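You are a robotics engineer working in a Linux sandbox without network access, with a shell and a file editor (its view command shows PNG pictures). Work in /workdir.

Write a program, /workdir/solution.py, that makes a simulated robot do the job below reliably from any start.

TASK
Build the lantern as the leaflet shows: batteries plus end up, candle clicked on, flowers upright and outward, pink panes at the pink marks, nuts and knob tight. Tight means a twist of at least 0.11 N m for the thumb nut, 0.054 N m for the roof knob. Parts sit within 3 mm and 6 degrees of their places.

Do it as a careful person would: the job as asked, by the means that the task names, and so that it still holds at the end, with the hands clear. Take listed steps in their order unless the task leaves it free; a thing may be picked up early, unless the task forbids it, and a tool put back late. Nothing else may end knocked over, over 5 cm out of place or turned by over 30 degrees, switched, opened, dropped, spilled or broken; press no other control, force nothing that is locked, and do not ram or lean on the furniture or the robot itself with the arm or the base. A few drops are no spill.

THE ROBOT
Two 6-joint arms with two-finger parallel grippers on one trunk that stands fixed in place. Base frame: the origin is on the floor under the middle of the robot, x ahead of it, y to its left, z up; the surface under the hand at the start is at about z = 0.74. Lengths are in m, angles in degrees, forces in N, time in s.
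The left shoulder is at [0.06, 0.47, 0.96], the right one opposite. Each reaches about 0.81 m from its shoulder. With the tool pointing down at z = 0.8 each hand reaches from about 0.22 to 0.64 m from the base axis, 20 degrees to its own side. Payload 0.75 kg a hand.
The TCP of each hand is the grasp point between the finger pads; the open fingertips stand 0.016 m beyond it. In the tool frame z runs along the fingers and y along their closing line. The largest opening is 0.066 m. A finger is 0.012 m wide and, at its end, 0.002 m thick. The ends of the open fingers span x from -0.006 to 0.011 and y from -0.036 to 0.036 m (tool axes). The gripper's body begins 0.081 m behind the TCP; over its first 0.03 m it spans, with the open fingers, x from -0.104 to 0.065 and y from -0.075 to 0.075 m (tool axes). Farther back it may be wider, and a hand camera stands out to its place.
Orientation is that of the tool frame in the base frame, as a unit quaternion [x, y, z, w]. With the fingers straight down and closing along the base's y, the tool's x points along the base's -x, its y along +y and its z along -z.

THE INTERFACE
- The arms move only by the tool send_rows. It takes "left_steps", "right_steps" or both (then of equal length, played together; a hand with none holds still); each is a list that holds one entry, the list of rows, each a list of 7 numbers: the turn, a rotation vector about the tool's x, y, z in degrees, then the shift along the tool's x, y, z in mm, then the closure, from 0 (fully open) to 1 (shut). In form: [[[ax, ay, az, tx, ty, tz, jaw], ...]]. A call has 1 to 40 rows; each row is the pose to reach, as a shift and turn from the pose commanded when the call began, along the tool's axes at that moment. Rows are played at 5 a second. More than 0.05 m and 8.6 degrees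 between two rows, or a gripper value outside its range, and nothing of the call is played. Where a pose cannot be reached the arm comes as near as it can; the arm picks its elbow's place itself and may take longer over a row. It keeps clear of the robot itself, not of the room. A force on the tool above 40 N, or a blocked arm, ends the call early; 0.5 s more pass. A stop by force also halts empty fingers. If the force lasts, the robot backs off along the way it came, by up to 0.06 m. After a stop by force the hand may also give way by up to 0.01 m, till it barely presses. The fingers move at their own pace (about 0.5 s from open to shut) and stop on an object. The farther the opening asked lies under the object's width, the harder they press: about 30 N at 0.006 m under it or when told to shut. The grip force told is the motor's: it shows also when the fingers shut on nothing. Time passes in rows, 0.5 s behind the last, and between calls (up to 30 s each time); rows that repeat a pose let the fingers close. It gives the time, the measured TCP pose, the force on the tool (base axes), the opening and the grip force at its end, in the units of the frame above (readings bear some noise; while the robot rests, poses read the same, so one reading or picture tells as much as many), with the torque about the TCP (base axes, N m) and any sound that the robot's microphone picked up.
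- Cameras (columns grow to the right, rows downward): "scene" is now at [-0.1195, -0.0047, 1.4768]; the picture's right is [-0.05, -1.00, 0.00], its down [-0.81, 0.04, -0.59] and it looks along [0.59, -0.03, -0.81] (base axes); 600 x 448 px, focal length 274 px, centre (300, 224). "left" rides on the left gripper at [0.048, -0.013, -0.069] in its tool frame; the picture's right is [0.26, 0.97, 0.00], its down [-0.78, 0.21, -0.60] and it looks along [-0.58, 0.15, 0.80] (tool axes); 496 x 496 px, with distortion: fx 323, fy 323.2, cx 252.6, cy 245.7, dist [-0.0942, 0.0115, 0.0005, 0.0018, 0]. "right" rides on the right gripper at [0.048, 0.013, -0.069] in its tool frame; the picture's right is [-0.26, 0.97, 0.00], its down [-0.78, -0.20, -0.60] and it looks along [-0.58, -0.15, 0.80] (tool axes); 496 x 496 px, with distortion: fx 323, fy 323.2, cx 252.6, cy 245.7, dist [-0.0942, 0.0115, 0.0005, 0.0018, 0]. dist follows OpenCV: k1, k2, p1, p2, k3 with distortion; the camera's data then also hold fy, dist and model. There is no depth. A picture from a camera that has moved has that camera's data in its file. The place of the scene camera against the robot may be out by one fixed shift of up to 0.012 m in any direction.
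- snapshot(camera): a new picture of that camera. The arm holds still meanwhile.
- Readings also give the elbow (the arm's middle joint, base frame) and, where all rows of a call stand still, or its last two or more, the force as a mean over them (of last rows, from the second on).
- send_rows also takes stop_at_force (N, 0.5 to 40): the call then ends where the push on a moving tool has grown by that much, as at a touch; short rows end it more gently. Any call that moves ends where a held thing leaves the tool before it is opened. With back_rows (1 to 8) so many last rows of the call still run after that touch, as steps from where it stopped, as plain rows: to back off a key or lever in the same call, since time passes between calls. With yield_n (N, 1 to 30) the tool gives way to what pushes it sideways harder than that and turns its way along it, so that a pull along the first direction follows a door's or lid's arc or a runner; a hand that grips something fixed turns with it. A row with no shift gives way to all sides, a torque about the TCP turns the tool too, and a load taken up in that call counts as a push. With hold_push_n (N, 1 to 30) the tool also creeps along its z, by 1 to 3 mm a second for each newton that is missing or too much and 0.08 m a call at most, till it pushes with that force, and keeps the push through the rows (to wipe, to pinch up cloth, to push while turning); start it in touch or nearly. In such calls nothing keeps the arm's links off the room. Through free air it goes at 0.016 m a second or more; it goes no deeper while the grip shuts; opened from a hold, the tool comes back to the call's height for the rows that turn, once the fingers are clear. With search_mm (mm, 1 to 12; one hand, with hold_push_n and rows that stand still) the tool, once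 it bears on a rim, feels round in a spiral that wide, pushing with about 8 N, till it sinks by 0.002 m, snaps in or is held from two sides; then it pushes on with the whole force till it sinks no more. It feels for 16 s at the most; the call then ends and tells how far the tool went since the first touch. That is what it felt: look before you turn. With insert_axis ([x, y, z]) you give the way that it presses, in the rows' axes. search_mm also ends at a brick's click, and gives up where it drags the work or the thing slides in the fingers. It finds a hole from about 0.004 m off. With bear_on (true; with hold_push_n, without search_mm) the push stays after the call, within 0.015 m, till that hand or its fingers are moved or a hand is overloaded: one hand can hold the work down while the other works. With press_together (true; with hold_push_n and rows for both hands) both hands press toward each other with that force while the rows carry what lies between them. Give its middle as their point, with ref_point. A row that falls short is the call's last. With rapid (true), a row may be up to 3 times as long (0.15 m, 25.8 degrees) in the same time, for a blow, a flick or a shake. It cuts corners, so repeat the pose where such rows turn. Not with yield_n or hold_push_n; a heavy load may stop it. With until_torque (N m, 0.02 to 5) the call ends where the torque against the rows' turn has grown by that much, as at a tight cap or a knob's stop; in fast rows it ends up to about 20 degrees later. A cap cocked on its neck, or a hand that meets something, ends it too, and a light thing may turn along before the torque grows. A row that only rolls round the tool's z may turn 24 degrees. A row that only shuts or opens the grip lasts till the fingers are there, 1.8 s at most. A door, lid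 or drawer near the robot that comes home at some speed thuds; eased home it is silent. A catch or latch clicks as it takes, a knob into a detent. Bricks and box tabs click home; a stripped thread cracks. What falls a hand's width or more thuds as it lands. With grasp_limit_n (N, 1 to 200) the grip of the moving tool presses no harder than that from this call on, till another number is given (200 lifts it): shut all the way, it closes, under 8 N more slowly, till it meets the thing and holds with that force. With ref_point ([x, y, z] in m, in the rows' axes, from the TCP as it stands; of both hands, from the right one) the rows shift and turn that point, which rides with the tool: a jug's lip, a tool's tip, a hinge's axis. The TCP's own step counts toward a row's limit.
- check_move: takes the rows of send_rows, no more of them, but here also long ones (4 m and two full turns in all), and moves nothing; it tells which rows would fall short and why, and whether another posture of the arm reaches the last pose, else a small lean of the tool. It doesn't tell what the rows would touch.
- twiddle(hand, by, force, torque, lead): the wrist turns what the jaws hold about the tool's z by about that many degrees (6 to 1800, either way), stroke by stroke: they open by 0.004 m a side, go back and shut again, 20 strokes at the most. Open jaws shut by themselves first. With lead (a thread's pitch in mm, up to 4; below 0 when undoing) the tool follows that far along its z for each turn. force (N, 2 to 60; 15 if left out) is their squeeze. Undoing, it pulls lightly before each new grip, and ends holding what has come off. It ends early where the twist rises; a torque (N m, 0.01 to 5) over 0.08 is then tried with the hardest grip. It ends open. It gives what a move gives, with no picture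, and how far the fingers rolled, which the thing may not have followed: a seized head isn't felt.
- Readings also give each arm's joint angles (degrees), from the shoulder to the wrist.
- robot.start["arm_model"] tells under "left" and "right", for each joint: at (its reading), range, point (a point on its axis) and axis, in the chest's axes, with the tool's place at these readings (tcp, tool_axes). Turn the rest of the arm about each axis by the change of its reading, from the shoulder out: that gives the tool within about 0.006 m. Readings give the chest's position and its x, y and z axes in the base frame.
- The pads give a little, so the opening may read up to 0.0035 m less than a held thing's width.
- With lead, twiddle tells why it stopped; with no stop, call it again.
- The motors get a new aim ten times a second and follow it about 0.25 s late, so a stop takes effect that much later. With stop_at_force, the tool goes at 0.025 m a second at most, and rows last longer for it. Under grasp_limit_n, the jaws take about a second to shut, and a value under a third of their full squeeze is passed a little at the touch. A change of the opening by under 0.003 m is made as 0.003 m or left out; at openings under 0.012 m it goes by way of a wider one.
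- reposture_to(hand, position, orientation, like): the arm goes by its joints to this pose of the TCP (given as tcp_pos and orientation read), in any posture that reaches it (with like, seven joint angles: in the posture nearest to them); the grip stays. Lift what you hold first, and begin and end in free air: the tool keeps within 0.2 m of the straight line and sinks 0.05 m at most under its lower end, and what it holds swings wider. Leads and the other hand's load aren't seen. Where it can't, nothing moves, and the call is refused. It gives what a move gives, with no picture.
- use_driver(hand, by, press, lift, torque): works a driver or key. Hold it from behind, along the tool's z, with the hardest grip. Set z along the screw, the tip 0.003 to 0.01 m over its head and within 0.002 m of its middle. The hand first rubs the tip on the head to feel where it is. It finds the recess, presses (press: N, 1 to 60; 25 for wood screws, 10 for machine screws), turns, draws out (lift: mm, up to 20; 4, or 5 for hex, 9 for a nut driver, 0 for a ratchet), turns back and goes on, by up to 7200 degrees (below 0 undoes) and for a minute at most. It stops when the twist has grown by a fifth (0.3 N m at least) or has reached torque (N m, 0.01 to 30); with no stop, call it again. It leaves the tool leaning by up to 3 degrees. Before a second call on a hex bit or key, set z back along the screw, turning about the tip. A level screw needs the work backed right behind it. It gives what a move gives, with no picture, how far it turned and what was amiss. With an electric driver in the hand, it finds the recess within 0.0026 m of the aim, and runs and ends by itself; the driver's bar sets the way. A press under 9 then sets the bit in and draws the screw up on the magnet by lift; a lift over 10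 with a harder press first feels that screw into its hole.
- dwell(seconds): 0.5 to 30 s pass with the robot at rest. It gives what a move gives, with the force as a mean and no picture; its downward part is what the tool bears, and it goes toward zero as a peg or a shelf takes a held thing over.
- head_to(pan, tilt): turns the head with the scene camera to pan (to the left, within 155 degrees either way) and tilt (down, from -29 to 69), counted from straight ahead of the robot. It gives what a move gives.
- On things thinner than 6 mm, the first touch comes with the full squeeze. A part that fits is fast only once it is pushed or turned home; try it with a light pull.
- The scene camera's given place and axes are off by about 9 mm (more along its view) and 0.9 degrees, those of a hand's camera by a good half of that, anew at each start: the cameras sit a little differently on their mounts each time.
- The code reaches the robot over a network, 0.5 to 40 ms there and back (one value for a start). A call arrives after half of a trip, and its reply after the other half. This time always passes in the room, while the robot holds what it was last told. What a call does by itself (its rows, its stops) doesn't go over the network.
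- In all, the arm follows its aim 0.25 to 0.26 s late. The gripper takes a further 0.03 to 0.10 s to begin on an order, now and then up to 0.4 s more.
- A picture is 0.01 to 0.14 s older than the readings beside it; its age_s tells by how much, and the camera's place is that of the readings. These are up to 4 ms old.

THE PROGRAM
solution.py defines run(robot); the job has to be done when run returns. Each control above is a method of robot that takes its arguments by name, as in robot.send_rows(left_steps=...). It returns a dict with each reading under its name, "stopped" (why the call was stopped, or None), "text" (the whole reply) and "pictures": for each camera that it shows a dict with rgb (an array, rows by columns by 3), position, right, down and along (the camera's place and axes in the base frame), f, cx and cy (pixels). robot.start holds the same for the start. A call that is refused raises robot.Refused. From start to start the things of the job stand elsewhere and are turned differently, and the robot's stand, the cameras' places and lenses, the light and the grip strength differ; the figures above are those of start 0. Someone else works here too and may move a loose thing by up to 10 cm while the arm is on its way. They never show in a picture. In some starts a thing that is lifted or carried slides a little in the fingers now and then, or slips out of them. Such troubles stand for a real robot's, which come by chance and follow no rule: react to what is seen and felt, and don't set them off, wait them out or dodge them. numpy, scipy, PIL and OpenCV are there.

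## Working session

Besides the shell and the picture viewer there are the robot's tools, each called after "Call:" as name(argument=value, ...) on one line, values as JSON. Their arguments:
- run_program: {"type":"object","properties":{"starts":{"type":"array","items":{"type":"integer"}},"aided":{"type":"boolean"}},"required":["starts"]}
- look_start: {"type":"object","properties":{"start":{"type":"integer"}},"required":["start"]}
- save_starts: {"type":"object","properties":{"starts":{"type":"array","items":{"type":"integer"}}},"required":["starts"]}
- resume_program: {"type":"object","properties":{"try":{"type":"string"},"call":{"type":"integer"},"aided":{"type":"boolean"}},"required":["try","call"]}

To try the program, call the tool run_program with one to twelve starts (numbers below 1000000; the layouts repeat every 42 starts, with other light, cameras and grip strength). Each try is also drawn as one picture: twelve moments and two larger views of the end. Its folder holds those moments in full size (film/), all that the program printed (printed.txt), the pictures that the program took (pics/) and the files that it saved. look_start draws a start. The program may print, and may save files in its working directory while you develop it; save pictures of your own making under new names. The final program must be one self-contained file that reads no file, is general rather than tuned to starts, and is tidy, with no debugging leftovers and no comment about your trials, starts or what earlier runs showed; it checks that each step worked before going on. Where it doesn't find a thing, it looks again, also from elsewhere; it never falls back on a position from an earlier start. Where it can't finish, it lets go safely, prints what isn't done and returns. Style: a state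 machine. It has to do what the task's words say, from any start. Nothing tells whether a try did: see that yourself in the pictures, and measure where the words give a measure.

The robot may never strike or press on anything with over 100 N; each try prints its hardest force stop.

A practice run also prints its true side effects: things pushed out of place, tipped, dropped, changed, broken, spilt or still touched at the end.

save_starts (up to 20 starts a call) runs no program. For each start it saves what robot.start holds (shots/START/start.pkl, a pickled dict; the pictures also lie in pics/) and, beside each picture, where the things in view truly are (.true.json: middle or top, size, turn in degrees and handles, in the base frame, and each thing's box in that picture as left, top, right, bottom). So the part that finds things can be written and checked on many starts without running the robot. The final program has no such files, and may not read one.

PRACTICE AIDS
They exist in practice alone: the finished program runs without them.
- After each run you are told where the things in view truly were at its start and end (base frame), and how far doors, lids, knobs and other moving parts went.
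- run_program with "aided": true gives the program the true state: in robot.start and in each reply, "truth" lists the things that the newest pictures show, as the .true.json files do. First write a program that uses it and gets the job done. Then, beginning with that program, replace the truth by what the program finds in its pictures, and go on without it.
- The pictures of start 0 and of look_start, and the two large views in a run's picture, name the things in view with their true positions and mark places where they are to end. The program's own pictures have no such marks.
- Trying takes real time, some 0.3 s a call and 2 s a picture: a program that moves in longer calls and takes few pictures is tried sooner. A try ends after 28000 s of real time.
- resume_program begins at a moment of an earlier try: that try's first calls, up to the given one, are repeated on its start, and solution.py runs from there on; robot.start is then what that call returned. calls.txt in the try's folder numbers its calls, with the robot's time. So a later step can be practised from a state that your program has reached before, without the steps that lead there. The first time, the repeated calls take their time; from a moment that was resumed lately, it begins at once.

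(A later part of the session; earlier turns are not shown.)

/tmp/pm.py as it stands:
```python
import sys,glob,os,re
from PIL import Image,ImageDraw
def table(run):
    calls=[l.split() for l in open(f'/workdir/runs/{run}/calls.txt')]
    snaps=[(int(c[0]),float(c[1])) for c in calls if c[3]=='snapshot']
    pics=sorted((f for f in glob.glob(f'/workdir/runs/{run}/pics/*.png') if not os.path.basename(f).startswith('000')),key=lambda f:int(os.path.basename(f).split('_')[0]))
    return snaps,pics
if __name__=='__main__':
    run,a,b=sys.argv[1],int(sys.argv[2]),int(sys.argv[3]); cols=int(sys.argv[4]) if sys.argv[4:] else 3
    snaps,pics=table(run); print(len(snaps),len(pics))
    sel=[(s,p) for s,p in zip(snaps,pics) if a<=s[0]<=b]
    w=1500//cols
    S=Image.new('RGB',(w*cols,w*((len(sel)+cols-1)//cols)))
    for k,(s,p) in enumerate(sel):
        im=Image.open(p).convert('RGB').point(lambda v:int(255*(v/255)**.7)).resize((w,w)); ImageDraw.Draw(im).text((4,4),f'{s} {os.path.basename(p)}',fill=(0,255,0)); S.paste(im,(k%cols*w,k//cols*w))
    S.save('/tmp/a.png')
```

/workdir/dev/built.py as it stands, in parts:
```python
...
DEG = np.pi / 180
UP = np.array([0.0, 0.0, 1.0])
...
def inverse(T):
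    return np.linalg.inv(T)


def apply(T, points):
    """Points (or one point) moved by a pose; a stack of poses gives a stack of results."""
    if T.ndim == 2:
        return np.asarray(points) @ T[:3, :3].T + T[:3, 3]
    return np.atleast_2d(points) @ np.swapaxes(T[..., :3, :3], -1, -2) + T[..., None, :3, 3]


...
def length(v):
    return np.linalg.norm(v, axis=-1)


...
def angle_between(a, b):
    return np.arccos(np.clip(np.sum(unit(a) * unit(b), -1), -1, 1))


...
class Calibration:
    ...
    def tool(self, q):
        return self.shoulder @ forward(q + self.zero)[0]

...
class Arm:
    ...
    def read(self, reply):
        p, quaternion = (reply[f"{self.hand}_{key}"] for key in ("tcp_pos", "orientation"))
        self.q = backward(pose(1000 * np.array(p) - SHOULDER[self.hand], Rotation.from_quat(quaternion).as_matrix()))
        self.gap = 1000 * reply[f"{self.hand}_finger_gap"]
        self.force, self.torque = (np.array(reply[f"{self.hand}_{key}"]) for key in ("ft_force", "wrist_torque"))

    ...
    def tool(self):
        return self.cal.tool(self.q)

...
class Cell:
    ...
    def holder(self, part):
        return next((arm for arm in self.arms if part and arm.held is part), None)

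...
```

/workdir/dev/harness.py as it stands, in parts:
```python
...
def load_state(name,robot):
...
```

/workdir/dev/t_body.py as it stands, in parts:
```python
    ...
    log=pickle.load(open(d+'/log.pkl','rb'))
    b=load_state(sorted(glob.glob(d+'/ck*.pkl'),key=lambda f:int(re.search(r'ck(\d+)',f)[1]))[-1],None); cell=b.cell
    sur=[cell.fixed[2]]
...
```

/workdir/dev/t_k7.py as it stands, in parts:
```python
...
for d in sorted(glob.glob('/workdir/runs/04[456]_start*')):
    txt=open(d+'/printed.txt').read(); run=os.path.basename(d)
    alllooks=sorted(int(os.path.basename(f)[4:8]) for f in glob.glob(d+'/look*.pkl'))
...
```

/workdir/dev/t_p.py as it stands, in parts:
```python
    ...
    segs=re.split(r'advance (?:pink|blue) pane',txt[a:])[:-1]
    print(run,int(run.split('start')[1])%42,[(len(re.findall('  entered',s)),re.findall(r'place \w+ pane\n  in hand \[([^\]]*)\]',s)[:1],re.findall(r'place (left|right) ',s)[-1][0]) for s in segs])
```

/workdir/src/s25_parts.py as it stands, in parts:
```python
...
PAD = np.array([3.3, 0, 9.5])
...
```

View /tmp/a.png

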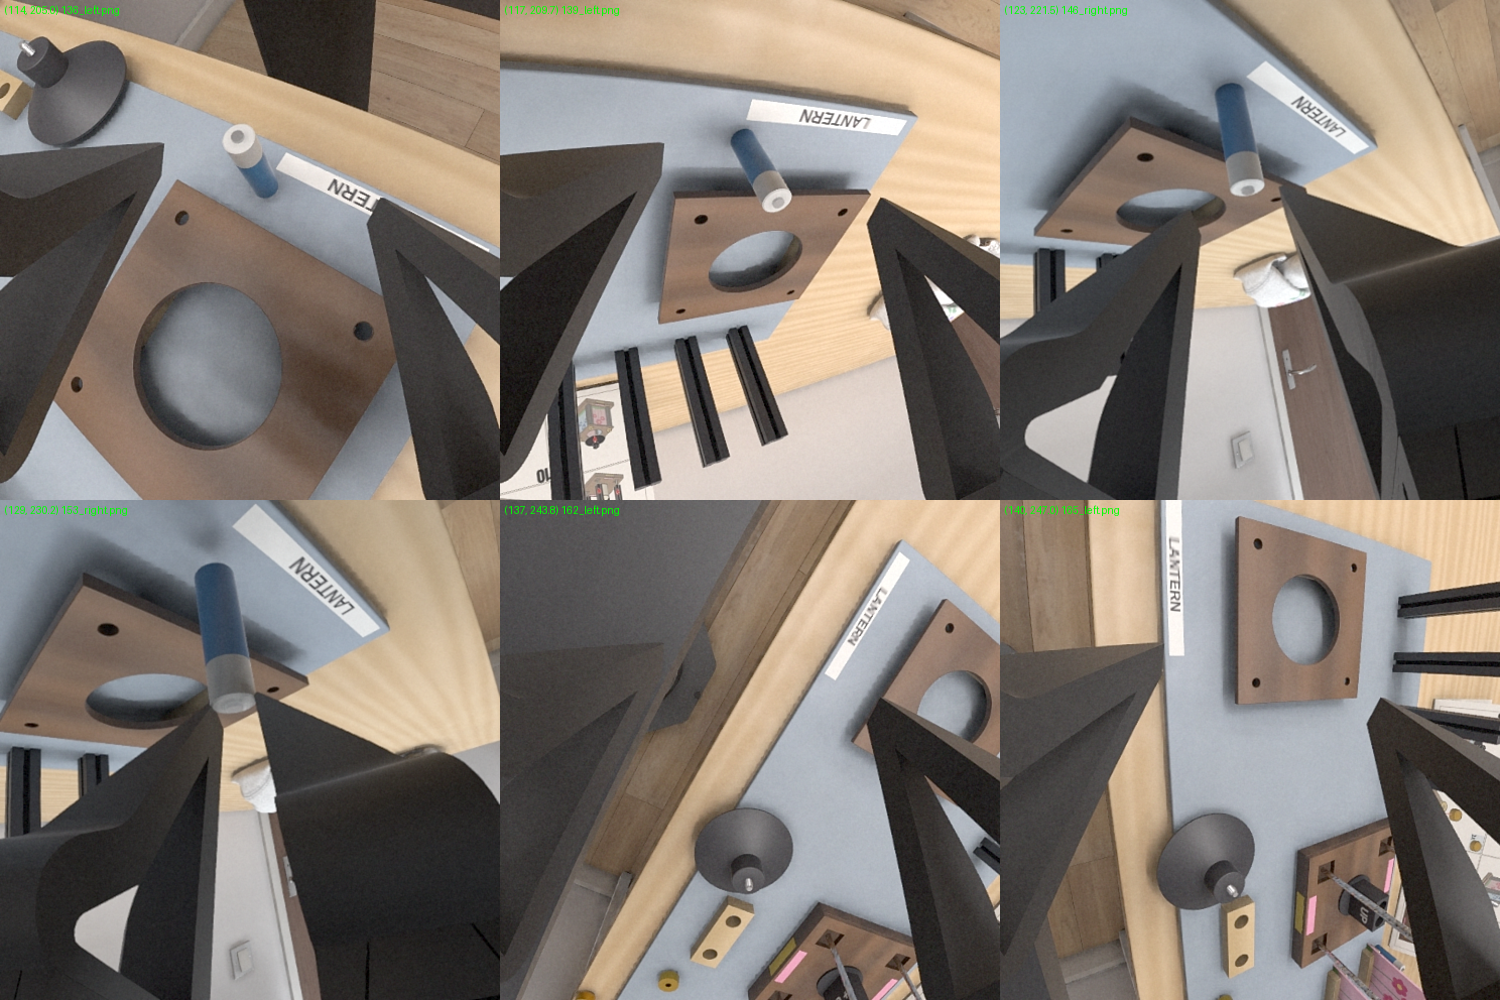

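```bash
cd /workdir; awk '$2>820 && $2<1000 {printf "%s:%s:%s ", $1,$2,substr($4,1,4)}' runs/049_start245/calls.txt; python /tmp/pm.py 049_start245 500 560 4
```

```text
507:821.2:send 508:822.8:send 509:824.3:send 510:825.9:send 511:827.4:send 512:828.2:send 513:829.1:send 514:832.0:send 515:832.1:snap 516:832.3:snap 517:833.2:chec 518:839.5:send 519:839.7:chec 520:842.4:send 521:842.4:snap 522:842.7:chec 523:846.3:send 524:846.3:snap 525:848.5:send 526:848.6:chec 527:854.1:send 528:854.1:snap 529:856.4:send 530:857.7:send 531:858.6:send 532:860.8:send 533:861.7:send 534:863.1:send 535:865.2:send 536:867.0:send 537:868.3:send 538:869.6:send 539:869.7:snap 540:870.2:chec 541:877.6:send 542:878.5:send 543:878.6:chec 544:886.6:send 545:886.6:snap 546:886.8:snap 547:889.4:send 548:891.1:send 549:892.5:send 550:893.6:send 551:896.4:send 552:896.4:snap 553:896.6:snap 554:897.5:chec 555:906.9:send 556:907.6:repo 557:907.7:chec 558:911.2:send 559:911.3:chec 560:914.3:send 561:915.7:send 562:916.0:chec 563:920.4:send 564:920.4:snap 565:920.7:chec 566:922.9:send 567:922.9:snap 568:923.6:chec 569:926.3:send 570:926.3:snap 571:926.8:chec 572:930.0:send 573:930.0:snap 574:930.4:chec 575:936.0:send 576:937.3:send 577:937.6:chec 578:940.9:send 579:941.0:snap 580:941.2:chec 581:944.5:send 582:944.7:chec 583:948.5:send 584:948.5:snap 585:949.3:chec 586:952.2:send 587:952.3:snap 588:952.9:chec 589:955.6:send 590:955.7:snap 591:956.3:chec 592:958.7:send 593:958.7:snap 594:959.1:chec 595:963.6:send 596:964.0:chec 597:969.2:send 598:969.2:snap 599:969.8:chec 600:975.0:send 601:975.4:chec 602:978.7:send 603:978.8:snap 604:979.4:chec 605:982.1:send 606:982.2:snap 607:982.9:chec 608:984.9:send 609:984.9:snap 610:985.1:chec 611:989.3:send 612:989.5:chec 613:993.1:send 614:993.1:snap 615:993.8:chec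 616:997.3:send 617:997.7:chec 417 417
```

View /tmp/a.png

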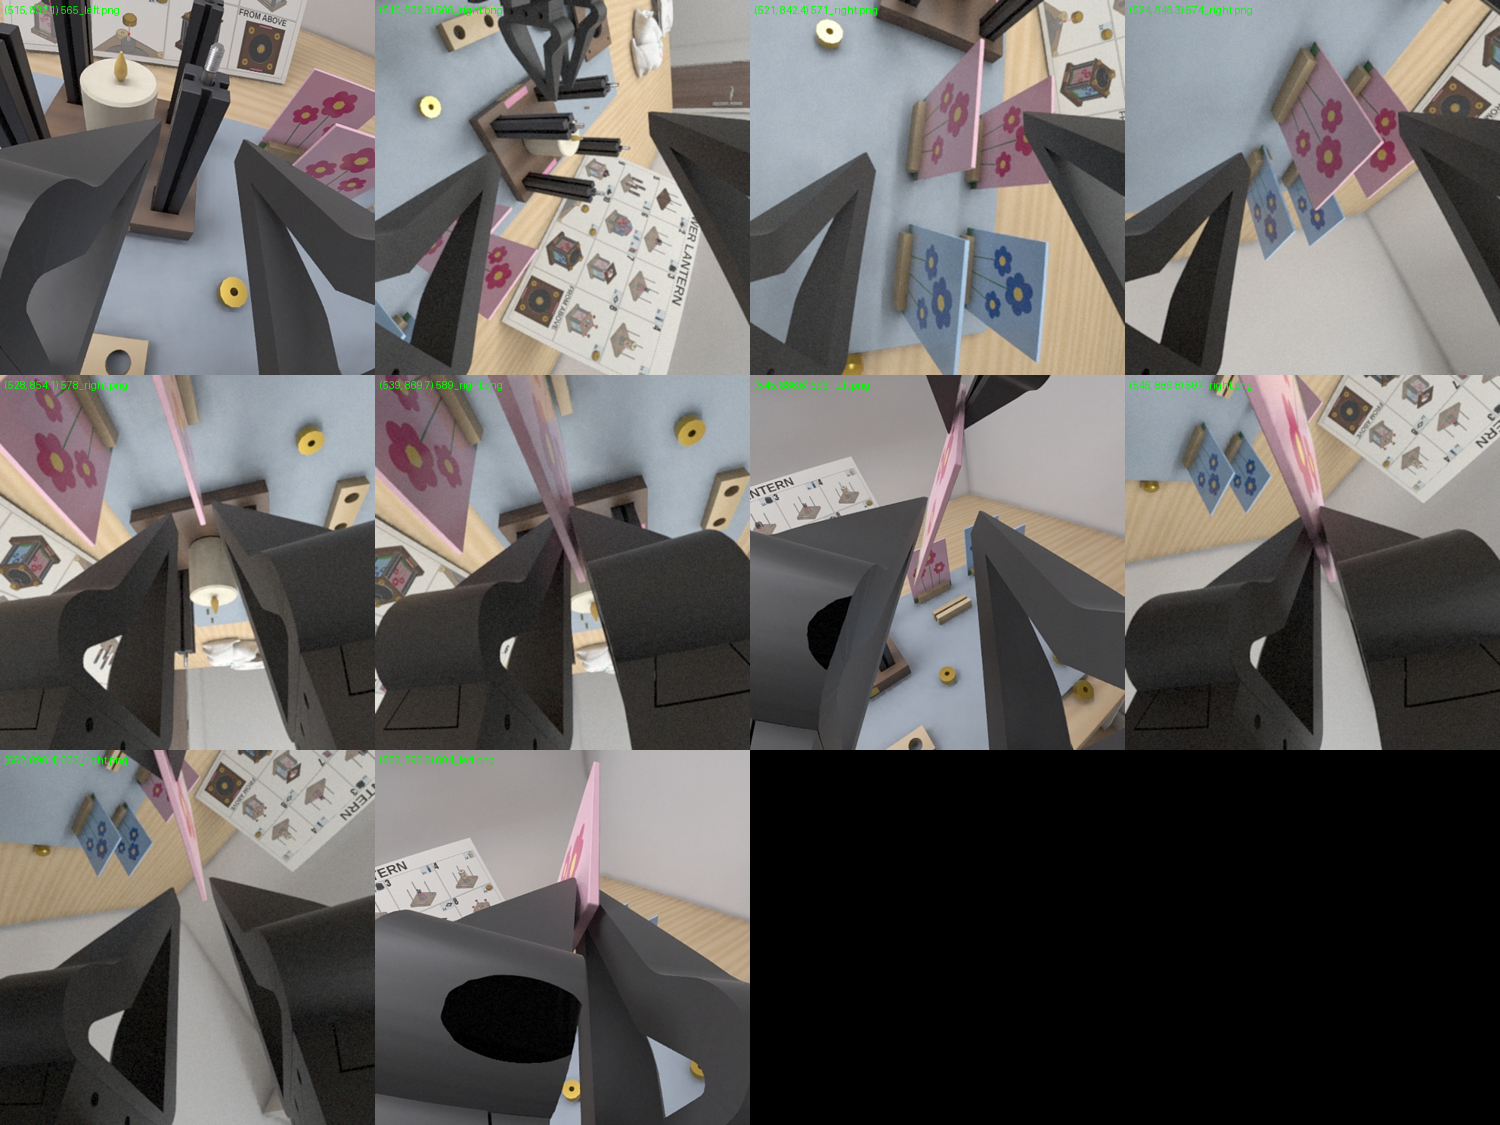

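```bash
cd /workdir; sed -n 205,268p src/s25_parts.py; cat > dev/t_s1.py <<'E'
from harness import *
import re,os
for d in sorted(glob.glob('/workdir/runs/04[0-6]_*')):
    try: L=open(d+'/printed.txt').read().split('\n')
    except: continue
    cks=sorted(int(os.path.basename(f)[2:-4]) for f in glob.glob(d+'/ck*.pkl'))
    last=None
    for i,l in enumerate(L):
        m=re.match(r'\[(\d+)\] (\w+) (.*)',l)
        if m: last=m
        big=None
        if l.startswith('  in hand'):
            v=re.findall(r'\[([^\]]*)\]',l)
            if len(v)>1:
                x=np.array(v[1].split(),float)
                if length(x[:3])>5.5: big=x
        if 'slipped' in l and l.startswith('Trouble') or big is not None:
            n=int(last[1]); ck=max([c for c in cks if c<=n]+[0]); info=''
            try:
                b=load_state(f'{d}/ck{ck}.pkl',None); a=b.cell.holder(b.part)
                if a: info=f'pad {apply(inverse(a.grip),PAD).round(0)} up {(a.tool@a.grip)[2,2]:.2f} pitch {angle_between(inverse(a.grip)[:3,2],-UP)/DEG:.0f}'
            except Exception as e: info=repr(e)[:40]
            print(os.path.basename(d),last[0],'SLIP' if big is None else big,info)
E
cd dev; python t_s1.py
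```

```text
    shape.spot(0, "unlit", -600)
    shape.spot(18, "lit", 600)
    return shape


class Kind:
    """A kind of part: its shape, how often it repeats about its z axis, the ways it rests and the ways to hold it.

    Each way to rest is a tilt, in degrees, after a turn about the part's axis.
    """

    def __init__(self, name, shape, turns, middle, rests=((0, 0),)):
        self.name, self.shape, self.turns, self.middle = name, shape, turns, np.array([0, 0, middle])
        self.rests = [rot_y(tilt * DEG) @ rot_z(turn * DEG) for tilt, turn in rests]
        self.colours = list(dict.fromkeys(patch[0] for patch in shape.patches))
        self.radius = length(shape.skin - self.middle).max()
        self.tools, self.widths, self.costs = np.zeros((0, 4, 4)), np.zeros(0), np.zeros(0)
        low = shape.skin[shape.skin[:, 2] < 0.1]
        self.foot = low[[np.argmax(low @ (np.cos(a), np.sin(a), 0)) for a in (np.arange(4) + 0.4) * np.pi / 2]].astype(float)

    def hold(self, width, points, pitches, heading=0, cost=0.0, short=0.0, roll=0):
        """Adds the grips that have the pads at one of the points, or short of it, and leave the rest of the part alone."""
        k, pitch, roll = combinations(range(len(points)), np.array(pitches) * DEG, np.array([roll, roll + 180]) * DEG)
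        R = aimed(heading * DEG, pitch, roll)
        tools = pose(np.array(points)[k] - R @ (PAD + short * UP), R)
        tools = tools[clearance(gripper_shape("left", width + 6), tools, [(self.shape, np.eye(4))], 3.0) > 1.5]
        lever_arm = length(apply(tools, PAD)[:, 0, :2])
        self.tools = np.vstack([self.tools, tools])
        self.widths = np.r_[self.widths, np.full(len(tools), width)]
        self.costs = np.r_[self.costs, cost + 0.01 * lever_arm]
        return self

    def variants(self, T):
        """The poses that look the same as T; for a round part the first has its y axis level."""
        first = np.arctan2(T[2, 1], T[2, 0]) if self.turns > 4 and T[2, 2] < 0.999 else 0
        return T @ pose(R=rot_z(first + np.arange(self.turns) * 2 * np.pi / self.turns))


def on_axis(*heights):
    return [(0, 0, z) for z in heights]


ROUND = 24
ANY_WAY = (0, 0), (90, 0), (180, 0)
FOREARM_SHAPE = forearm_shape()
BASE = Kind("base", base_shape(), 2, 11)
STAND = Kind("stand", stand_shape(), 2, 8)
HOLDER = (Kind("battery holder", holder_shape(), 2, 23, ((0, 0), (113, 0), (100, 90), (180, 0)))
          .hold(21.8, [(0, y, z) for y in (0, -12) for z in (30, 39)], range(-30, 91, 10), 90)
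          .hold(40.8, on_axis(30, 39), range(0, 91, 10), 0).hold(54, on_axis(7.5), range(120, 181, 20), 90, 3))
BATTERY = (Kind("battery", battery_shape(), ROUND, 25, ANY_WAY).hold(14, on_axis(42), range(0, 141, 10), short=1)
           .hold(14, on_axis(25), range(30, 151, 10), cost=0.3, short=1.5).hold(14, on_axis(8), range(45, 181, 15), cost=0.5, short=1)
           .hold(49, on_axis(24.5), [90], cost=6, short=1, roll=90))
CANDLE = (Kind("candle", candle_shape(), ROUND, 35, ANY_WAY[:2]).hold(54, on_axis(52, 40), range(0, 131, 10))
          .hold(54, on_axis(15), range(90, 181, 15), cost=0.5))
POST = (Kind("corner post", post_shape(), 4, 60, ANY_WAY[:2]).hold(22, on_axis(108, 90), range(0, 101, 10))
        .hold(31, on_axis(108, 90), range(20, 101, 10), 45, 1.0).hold(22, on_axis(60, 25), range(45, 136, 15), cost=0.3))
PANES = [Kind(f"{colour} pane", pane_shape(colour), 1, 56, ())
         .hold(3, [(0, y, 95) for y in (-26, -13, 0, 13, 26)], range(-90, 91, 10), 90)
         .hold(3, [(0, y, 103) for y in (-30, 0, 30)], range(-90, 91, 10), 90, 2)
         .hold(3, [(0, y, z) for y in (-26, 26) for z in (75, 45)], range(-105, 106, 15), 90, 0.3) for colour in ("pink", "blue")]
FRAME = Kind("top frame", frame_shape(), 4, 3).hold(30, [(-51, 0, 3)], range(-50, 51, 10), 90)
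NUT = (Kind("thumb nut", nut_shape(), ROUND, 7, ANY_WAY).hold(22.6, on_axis(10), range(0, 61, 10))
       .hold(22.6, on_axis(7), range(75, 136, 15), cost=0.5).hold(22.6, on_axis(4), range(135, 181, 15), cost=0.5)
042_start24 [190] pick candle [ 6.22  0.1   8.37 -0.01  9.23 -0.22] 
042_start24 [489] place blue pane [ 2.5  -0.1   5.41 -1.17 -0.45 -0.3 ] pad [  0.  -1. 103.] up 1.00 pitch 30
042_start24 [1398] pick roof SLIP 
043_start45 [339] place corner post SLIP pad [  1.   0. 108.] up 1.00 pitch 60
043_start51 [496] pick corner post SLIP 
043_start73 [1464] place roof knob SLIP pad [ 2. -0.  9.] up 1.00 pitch 31
043_start75 [220] place candle [ 5.67  0.09  0.9   0.02  1.91 -0.18] pad [-0.  0. 51.] up 0.96 pitch 80
043_start82 [753] place corner post SLIP pad [  2.   2. 109.] up 1.00 pitch 40
044_start101 [679] place pink pane [ 3.4   0.51 -5.25  0.28 -0.96  0.13] pad [  1. -15. 104.] up 0.87 pitch 70
044_start86 [664] recover corner post [-12.14   0.31  15.36   0.75  -0.31   0.68] pad [  1.   0. 108.] up 1.00 pitch 50
044_start86 [665] place corner post [ 12.83  -0.31 -14.16   0.05   1.58  -0.3 ] pad [-11. -13. 108.] up 1.00 pitch 48
044_start86 [736] place corner post SLIP pad [  2.   1. 108.] up 1.00 pitch 53
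044_start86 [1092] place blue pane [ 5.43  0.09  2.26 -0.4   0.03  0.27] pad [ -0.  -1. 103.] up 1.00 pitch 69
045_start132 [232] pick corner post SLIP 
045_start137 [648] pick thumb nut SLIP 
045_start140 [745] place blue pane [ 5.92  0.01  1.82  0.38 -0.29 -0.86] pad [  0.   1. 106.] up 1.00 pitch 66
045_start143 [1272] place thumb nut [-4.06 -0.72  5.46  0.36  3.75  0.73] pad [ 2.  1. 12.] up 1.00 pitch 50
045_start143 [1658] place roof SLIP pad [ 2. -0. 40.] up 1.00 pitch 49
045_start145 [486] hand_over pink pane [ 1.32  1.17  5.97  0.64 -0.04  0.33] pad [-0. 29. 44.] up 0.94 pitch 106
045_start146 [231] pick corner post SLIP 
045_start146 [623] hand_over blue pane [-6.6   0.32 -3.57  0.16 -2.02  0.3 ] pad [ -0.  -0. 102.] up 1.00 pitch 58
045_start161 [1576] pick roof SLIP 
046_start187 [545] hand_over pink pane [ 1.27  0.93  6.83  0.39 -1.37  0.51] pad [ 0. 26. 45.] up 0.94 pitch 105
046_start187 [1217] pick thumb nut SLIP 
046_start195 [1022] place thumb nut SLIP pad [-0. -0.  9.] up 1.00 pitch 42
046_start196 [403] hand_over pink pane [-9.2   0.81 19.72  0.66  0.02 -1.04] pad [-1. 28. 97.] up 0.99 pitch 17
046_start196 [403] hand_over pink pane [ 5.88  0.39 -5.04  0.36 -7.08 -0.03] pad [-1. 28. 97.] up 0.99 pitch 17
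046_start196 [418] place pink pane [-11.72  -0.28 -10.2   -0.47  -0.25  -0.05] pad [ 0.  7. 98.] up 0.75 pitch 62
046_start196 [418] place pink pane [-5.33  0.01 -1.89 -0.02  0.15  0.08] pad [ 0.  7. 98.] up 0.75 pitch 62
```

```bash
cd /workdir; sed -n 140,163p src/s25_parts.py; cat dev/plantest.py; cat dev/droptest.py; grep -h "does not reach" runs/04[3-6]*/printed.txt | sort | uniq -c; grep -l "does not reach" runs/04[3-6]*/printed.txt; grep -l "candle does not go" runs/04[3-6]*/printed.txt; grep -h "^Trouble" runs/04[4-6]*/printed.txt | sort | uniq -c | sort -rn
```

```text
def post_shape():
    shape = Shape(2.0, "dark")
    shape.box(0, 0, 0, 120, 22, 22, edges=False)
    outline = np.vstack([apply(pose(R=rot_z(k * np.pi / 2)), [(11, -11, 0), (11, -2.4, 0), (6, -2.4, 0), (6, 2.4, 0), (11, 2.4, 0)])
                         for k in range(4)])
    for z in (0, 120):
        shape.loop(outline + (0, 0, z))
        shape.circle(0, 0, z, 3.6)
    shape.step = 4.0
    for corner in outline[::5]:
        shape.line(corner, corner + (0, 0, 120))
    return shape


def pane_shape(colour):
    """The flowers, and the band of grass under them, are on the face toward -x."""
    shape = Shape(3.0, colour)
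    shape.box(0, 0, 0, 113, 3, 87)
    shape.line((-1.5, -43.5, 12), (-1.5, 43.5, 12))
    return shape


from harness import *
import s80_job
def layout(n):
    st,T=shot(n); rb=Rb(); rb.start=st; rb.n=0; b=Builder(rb); cell=b.cell; kit=kit_of(T); sc=Picture(st['pictures']['scene']); find_kit(sc)
    cell.lay_out(pose(kit),find_leaflet(sc))
    for a in cell.arms: a.q=a.aim=cell.rest_posture(a)
    for t in T:
        k=KINDS[t['name']]; p=next((p for p in cell.lost() if p.kind is k),None)
        if p:
            p.pose=true_pose(t,kit); c=np.array(t['centre'])*1e3-kit
            if 3<t['tilt']<60:
                h=np.pi if c[0]<-195 else 0 if c[0]>125 else np.sign(c[1])*np.pi/2; R=rot_z(h)@rot_y(t['tilt']*DEG)@rot_z(-h)@p.pose[:3,:3]; p.pose=pose(c-R[:,2]*t['size'][2]*500,R)
    return b
def hold(part,st):
    a=st.arm; a.partner.held=None if a.partner.held is part else a.partner.held
    a.held,a.width,a.gap,a.grip=part,st.width,st.width,inverse(st.tool)@st.part_pose
def simulate(b,last=99):
    cell=b.cell; out=[]; s80_job.note=lambda *a:None; state=b.choose; word=''; n=0
    while b.goals and n<last:
        t=time.time(); name=state.__name__
        try:
            if name=='choose':
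                word=b.goal.kind.name[-4:]+':'
                if not b.candidates(): p=cell.loose(b.goal.kind)[0]; p.pose,p.built=b.goal.pose,True; b.advance(); continue
                state=state()
            elif name=='inspect': state=b.plan
            elif name=='clear': out.append('clear'); state=state()
            elif name=='plan':
                state=state()
                if state.__name__=='pick' and isinstance(b.goal,Goal): word+=f'{b.planner.chain[0]:.1f}'
            elif name=='pick': hold(b.part,b.move); word+=b.move.arm.hand[0].upper()+(f'({b.move.cost:.0f})' if b.move.cost>4 else ''); state=b.plan
            elif name=='hand_over': hold(b.part,b.move[1]); word+='h'; state=b.plan
            elif name=='set_down':
                b.part.pose=b.move.part_pose; b.move.arm.held=None; word+=f's{b.part.middle.round().astype(int).tolist()}'.replace(' ',''); b.goal.done=True; state=b.plan
            elif name=='place':
                b.part.pose=b.goal.pose; b.part.built=b.goal.parent.kind is not STAND; b.move.arm.held=None; word+=(f'p({b.move.cost:.0f})' if b.move.cost>3.5 else '')+(f'd{b.goal.drop}' if b.goal.drop>24 else ''); state=b.advance
            elif name=='advance': out.append(word); n+=1; state=state()
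        except Trouble as e:
            word+=f'FAIL{b.part.middle.round()}{e}'; out.append(word); n+=1
            for a in cell.arms: a.held=None
            if isinstance(b.goal,Goal): b.part.pose,b.part.built=b.goal.pose,True
            state=b.advance()
        if time.time()-t>6: word+=f'<{time.time()-t:.0f}s>'
    return out
if __name__=='__main__':
  for n in map(int,sys.argv[1:]):
    b=layout(n); t0=time.time(); out=simulate(b)
    print(n,' '.join(out),f'{time.time()-t0:.0f}s',flush=True)
"""Plans for parts lying anyhow, anywhere, at their stage of the build."""
from plantest import *
import copy
rng=np.random.default_rng(int(sys.argv[1])); names=sys.argv[3:]
for it in range(int(sys.argv[2])):
    n=int(rng.integers(42)); b=layout(n); cell=b.cell; kind=KINDS[names[it%len(names)]]
    skip=rng.integers(sum(g.kind is kind for g in b.goals))
    while b.goal.kind is not kind or skip:
        skip-=b.goal.kind is kind
        c=cell.loose(b.goal.kind); p=next((p for p in c if p.pose is not None),c[0]); p.pose,p.built=b.goal.pose,True; b.advance()
    part=next((p for p in cell.loose(kind) if p.pose is not None),None)
    if not part: continue
    things=[t for t in cell.things([part]) if t is not cell.ground]; c0=part.middle
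    for _ in range(200):
        r=int(rng.integers(1,len(kind.rests))) if rng.random()<.75 else 0
        c=c0*(1,1,0)*rng.uniform(.6,1)+np.r_[rng.normal(0,35,2),0]
        T=pose(c,rot_z(rng.uniform(0,7))@kind.rests[r])@pose(-kind.middle); sk=apply(T,part.shape.skin); fl=b.finder.floor(sk)
        if np.ptp(fl)>0 or fl[0]>1 or c[0]<-235: continue
        T=shifted(T,(fl[0]-sk[:,2].min())*UP)
        if clearance(part.shape,T,things)[0]<.5: continue
        d=rot_z(rng.uniform(0,7))[:,0]; g=clearance(part.shape,shifted(T,np.arange(0,40,1.)[:,None]*d),things)
        touch=(g<.5).any()
        if touch: T=shifted(T,d*(np.argmax(g<.5)-1))
        break
    part.pose=T; b.goal.part=part; t=time.time(); goal=b.goal; out=[]
    while b.goals and goal in b.goals and len(out)<5: out+=simulate(b,1)
    print(n,kind.name,'rest',r,'touch' if touch else '',apply(T,kind.middle).round(),' '.join(out),f'{time.time()-t:.0f}s',flush=True)
     16 Trouble: the arm does not reach
runs/044_start101/printed.txt
runs/044_start98/printed.txt
runs/045_start140/printed.txt
runs/045_start146/printed.txt
runs/046_start187/printed.txt
runs/046_start200/printed.txt
runs/046_start204/printed.txt
     19 Trouble: the thumb nut does not get tight
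     16 Trouble: the arm does not reach
     12 Trouble: the thumb nut is not where it was
      9 Trouble: the roof knob does not go in
      8 Trouble: the battery does not go in
      6 Trouble: found no roof
      5 Trouble: the corner post is not where it was
      4 Trouble: no free way for the left arm
      3 Trouble: the turning hand was stopped
      3 Trouble: the thumb nut slipped out of the fingers
      3 Trouble: the roof is not in its place
      3 Trouble: the corner post slipped out of the fingers
      3 Trouble: the battery is not where it was
      3 Trouble: no free way for the right arm
      3 Trouble: found no battery
      2 Trouble: the turning hand missed its grip
      2 Trouble: the roof slipped out of the fingers
      2 Trouble: the right hand is held back by something
      2 Trouble: the right arm was stopped: stopped in row 4 (right hand): the force on the tool passed its limit at 40 N (the readings are from after the stop); the commanded pose is now the measured one
      2 Trouble: the left hand is held back by something
      2 Trouble: the corner post does not go in
      2 Trouble: the blue pane does not go in
      2 Trouble: the battery holder is not where it was
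      1 Trouble: the top frame is not seated
      1 Trouble: the top frame does not go in
      1 Trouble: the thumb nut is not in its place
      1 Trouble: the roof knob is not where it was
      1 Trouble: the roof is not where it was
      1 Trouble: the right arm was stopped: stopped in row 3 (right hand): the force on the tool passed its limit at 40 N (the readings are from after the stop); the commanded pose is now the measured one
      1 Trouble: the pink pane does not go in
      1 Trouble: the left arm was stopped: out of reach
      1 Trouble: the corner post is not seated
      1 Trouble: missed the thumb nut
      1 Trouble: gets no fit grip on the roof knob
      1 Trouble: found no corner post
```

```bash
cd /workdir; python /tmp/pm.py 049_start245 235 345 6; awk '$1>=235 && $1<345 {printf "%s:%s:%s ", $1,$2,substr($4,1,4)}' runs/049_start245/calls.txt
```

```text
417 417
235:398.1:send 236:399.1:send 237:400.0:send 238:402.0:send 239:403.5:send 240:407.0:send 241:407.1:snap 242:407.3:snap 243:410.4:send 244:411.3:send 245:412.2:send 246:413.2:send 247:414.1:send 248:415.8:send 249:417.4:send 250:420.9:send 251:420.9:snap 252:421.2:snap 253:424.4:send 254:425.3:send 255:426.6:send 256:427.6:send 257:428.5:send 258:431.1:send 259:432.6:send 260:436.1:send 261:436.1:snap 262:436.4:snap 263:439.4:send 264:441.1:send 265:442.6:send 266:446.2:send 267:446.2:snap 268:446.5:snap 269:447.0:chec 270:449.2:send 271:449.3:chec 272:450.6:send 273:450.6:snap 274:450.9:chec 275:450.9:snap 276:453.8:send 277:454.7:send 278:456.0:send 279:457.0:send 280:459.5:send 281:461.1:send 282:464.6:send 283:464.6:snap 284:464.9:snap 285:467.9:send 286:469.6:send 287:471.2:send 288:474.7:send 289:474.8:snap 290:475.0:snap 291:478.0:send 292:479.9:send 293:481.5:send 294:485.0:send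 295:485.0:snap 296:485.3:snap 297:488.5:send 298:490.4:send 299:492.0:send 300:495.5:send 301:495.6:snap 302:495.8:snap 303:496.4:chec 304:498.6:send 305:498.7:chec 306:500.3:send 307:500.3:snap 308:500.6:chec 309:500.6:snap 310:503.4:send 311:504.4:send 312:505.3:send 313:507.0:send 314:509.4:send 315:511.3:send 316:512.9:send 317:514.4:send 318:515.5:send 319:516.7:send 320:517.8:send 321:518.7:send 322:519.9:send 323:522.8:send 324:522.8:snap 325:523.1:snap 326:524.2:chec 327:529.5:send 328:529.7:chec 329:533.4:send 330:533.5:snap 331:533.8:chec 332:539.3:send 333:539.4:snap 334:541.6:send 335:541.7:chec 336:546.5:send 337:546.5:snap 338:548.7:send 339:549.6:send 340:551.4:send 341:552.7:send 342:555.1:send 343:555.1:snap 344:555.7:chec 
```

View /tmp/a.png

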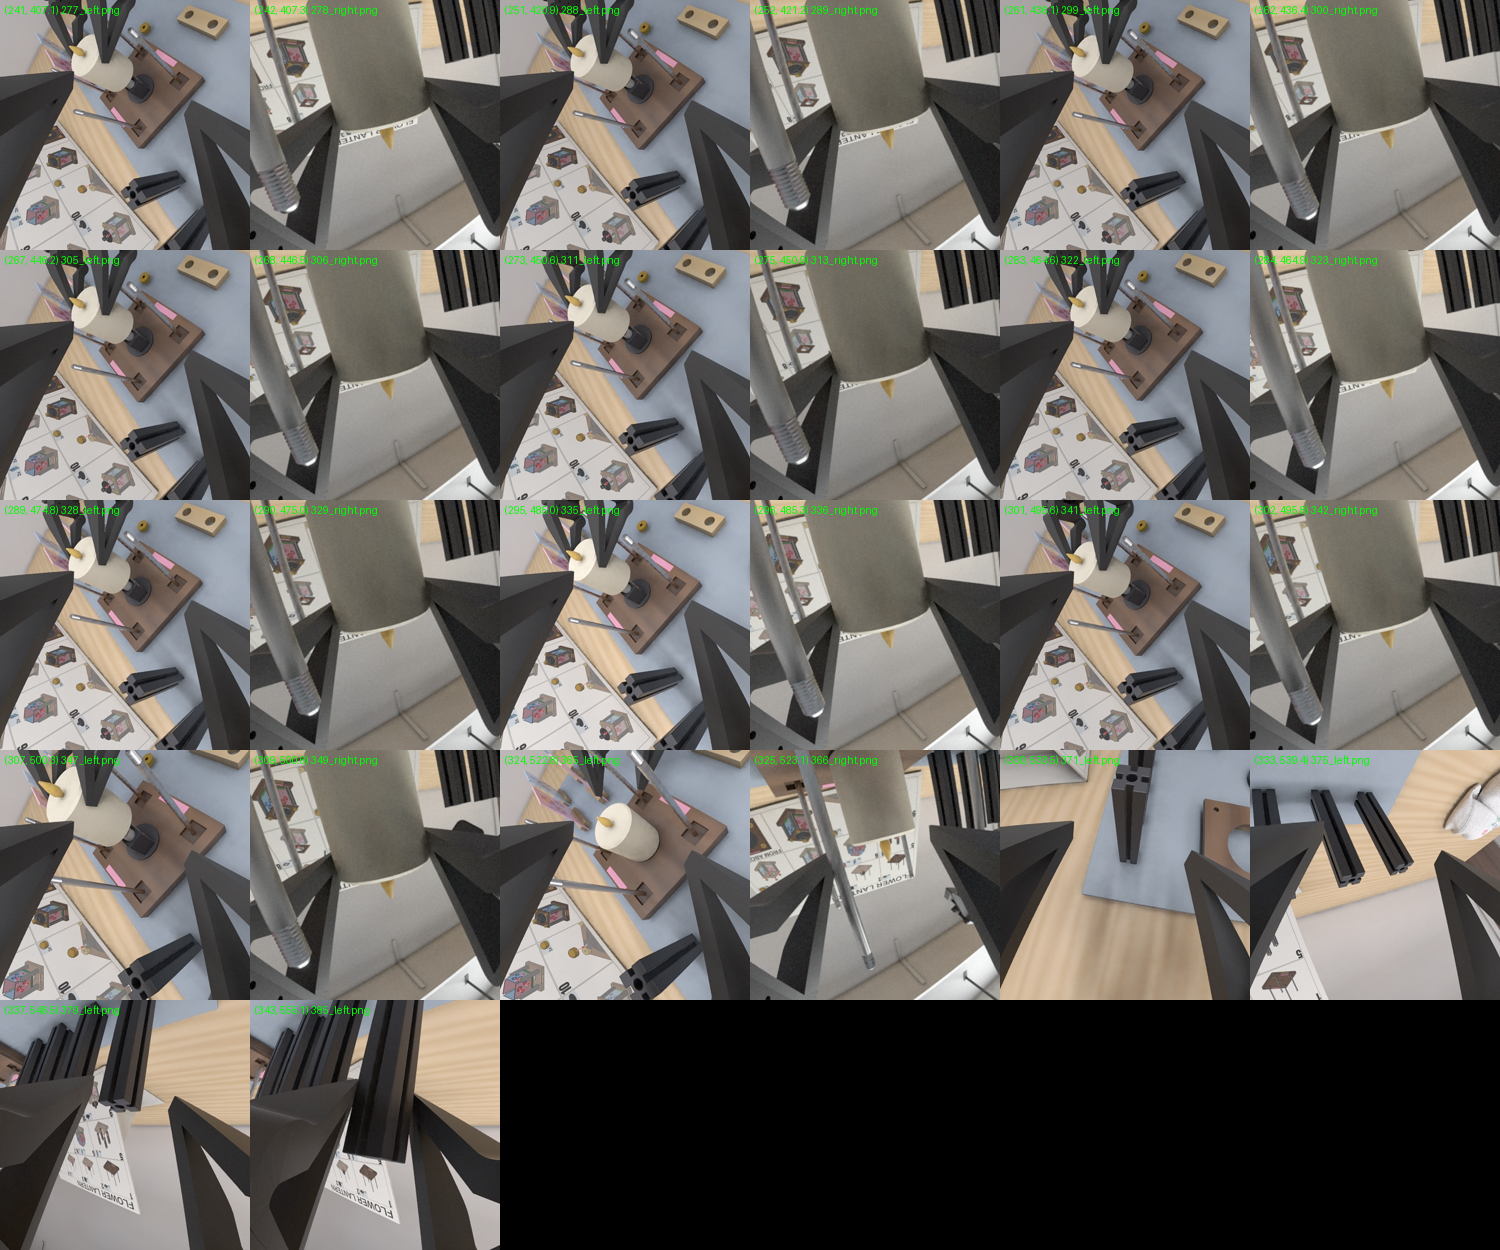

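```bash
cd /workdir; grep -c "does not go in" runs/04[4-6]*/printed.txt | grep -v ":0"; for r in 046_start187 046_start204 045_start146; do echo == $r; grep -n -B9 -A1 "does not reach" runs/$r/printed.txt | cut -c1-150 | head -48; done; python - <<'E'
import glob,re,collections
c=collections.Counter()
for f in sorted(glob.glob('/workdir/runs/04[4-6]*/printed.txt')):
    blocks=re.split(r'\n(?=\[\d+\] )',open(f).read())
    for b in blocks:
        m=re.match(r'\[\d+\] place (.*)',b)
        if m:
            n=b.count('hover miss'); 
            if 'pane' in m[1]: n=(n+1)//2
            c[m[1],n,'T' if 'Trouble' in b else '']+=1
for k in sorted(c): print(k,c[k])
E
```

```text
runs/044_start101/printed.txt:5
runs/044_start86/printed.txt:2
runs/045_start140/printed.txt:2
runs/045_start145/printed.txt:9
runs/046_start195/printed.txt:3
runs/046_start196/printed.txt:1
runs/046_start200/printed.txt:1
== 046_start187
320-[545] hand_over pink pane
321-  in hand [0.94 0.75] [ 1.27  0.93  6.83  0.39 -1.37  0.51] wide [ 3.41  1.59 -0.14]
322-  approach miss [0.65 0.74 0.26]
323-  gap 1.8 of 3.0
324-  in hand [0.55 0.77] [ 2.24 -0.58 -2.11 -0.28 -1.69 -0.22]  [ 3.44  1.54 -0.12]
325-[564] plan pink pane
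326-  chain 5.35 place right 24
327-[564] place pink pane
328-  in hand [0.61 0.79] [ 3.75  0.41 -2.22  0.35  0.33  0.42]  [ 3.44  1.57 -0.11]
329:Trouble: the arm does not reach
330-[572] recover pink pane
== 046_start204
278-[459] hand_over pink pane
279-  in hand [0.79 0.82] [ 0.57  0.66  2.94  0.14 -0.62  0.3 ]  [ 0.47  0.19 -0.01]
280-  approach miss [ 1.33  0.46 -0.68]
281-  gap 1.8 of 3.0
282-  in hand [0.71 0.71] [-1.52 -0.3   1.97 -0.38 -0.38 -0.09]  [ 0.47  0.19 -0.01]
283-[477] plan pink pane
284-  chain 2.85 place right 24
285-[477] place pink pane
286-  in hand [0.78 0.8 ] [ 2.81  0.14 -1.95  0.39 -0.16  0.34]  [0.42 0.24 0.  ]
287:Trouble: the arm does not reach
288-[485] recover pink pane
289-  in hand [0.76] [0.17 0.05 0.18 0.   0.1  0.02]  [0.42 0.24 0.  ]
290-[488] plan pink pane
291-  chain 6.28 place right 36
292-[488] place pink pane
293-  in hand [0.77 0.82] [ 0.05 -0.   -0.2  -0.   -0.03  0.  ]  [0.37 0.27 0.01]
294:Trouble: the arm does not reach
295-[495] recover pink pane
296-  in hand [0.75] [-0.09  0.01  0.23 -0.01  0.03 -0.  ]  [0.37 0.27 0.01]
297-[498] plan pink pane
298-  chain 10.27 place right 36
299-[498] place pink pane
300-  in hand [0.76 0.81] [ 0.29  0.05 -0.4   0.04 -0.06 -0.01]  [0.37 0.26 0.  ]
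301:Trouble: the arm does not reach
302-[505] recover pink pane
== 045_start146
347-[577] place blue pane
348-  in hand [0.52 0.57] [-0.58  0.1  -0.97 -0.04 -0.08  0.08] wide [{'r': None, 'b': None}, {'r': 81, 'b': 67}] [ 0.34  0.51 -0.08]
349-  hover miss [ 0.33 -0.59 -1.27] [ 1.84 -0.21  0.  ]
350-  hover miss [-0.57  0.04 -0.54] [ 2.29 -0.45  0.  ]
351-  entered [0.57 1.29 1.58]
352-  entered [0.37 1.   1.78]
353-  entered [-0.2  -1.53  1.77]
354-  entered [0.56 0.75 1.94]
355-  in hand [0.58 0.58] [ 0.17  0.05  0.17  0.06 -0.75 -0.16] wide [{'r': None, 'b': None}, {'r': 82, 'b': 67}] [ 0.62  0.5  -0.13]
356:Trouble: the arm does not reach
357-[599] recover blue pane
--
361-[602] place blue pane
362-  in hand [0.53 0.6 ] [-0.51  0.01 -0.55 -0.    0.25  0.09] wide [{'r': None, 'b': None}, {'r': 82, 'b': 68}] [ 0.6   0.44 -0.15]
363-  hover miss [ 0.52 -0.01  0.14] [ 2.1  -0.22  0.  ]
364-  hover miss [ 0.45  0.06 -1.58] [ 1.05 -0.11  0.  ]
365-  entered [1.19 2.06 0.51]
366-  entered [ 0.13 -0.9   1.48]
367-  entered [0.31 0.04 1.87]
368-  entered [-0.27 -0.57  1.14]
369-  in hand [0.54 0.57] [ 0.   -0.    0.02 -0.09 -0.87  0.14] wide [{'r': None, 'b': None}, {'r': 82, 'b': 69}] [ 0.68  0.41 -0.17]
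370:Trouble: the arm does not reach
371-[620] recover blue pane
('battery', 0, 'T') 3
('battery', 1, '') 71
('battery', 2, '') 1
('battery', 4, 'T') 8
('battery holder', 1, '') 36
('blue pane', 0, 'T') 3
('blue pane', 1, '') 71
('blue pane', 1, 'T') 3
('blue pane', 2, '') 1
('blue pane', 4, 'T') 2
('candle', 1, '') 24
('candle', 2, '') 8
('candle', 3, '') 3
('candle', 4, '') 1
('corner post', 0, 'T') 2
('corner post', 1, '') 144
('corner post', 4, 'T') 3
('pink pane', 0, 'T') 15
('pink pane', 1, '') 70
('pink pane', 2, '') 3
('pink pane', 4, 'T') 1
('roof', 0, 'T') 1
('roof', 1, '') 33
('roof knob', 1, '') 32
('roof knob', 4, 'T') 9
('thumb nut', 0, 'T') 2
('thumb nut', 1, '') 139
('thumb nut', 2, '') 2
('thumb nut', 3, '') 1
('top frame', 1, '') 35
('top frame', 2, '') 2
('top frame', 4, 'T') 1
```

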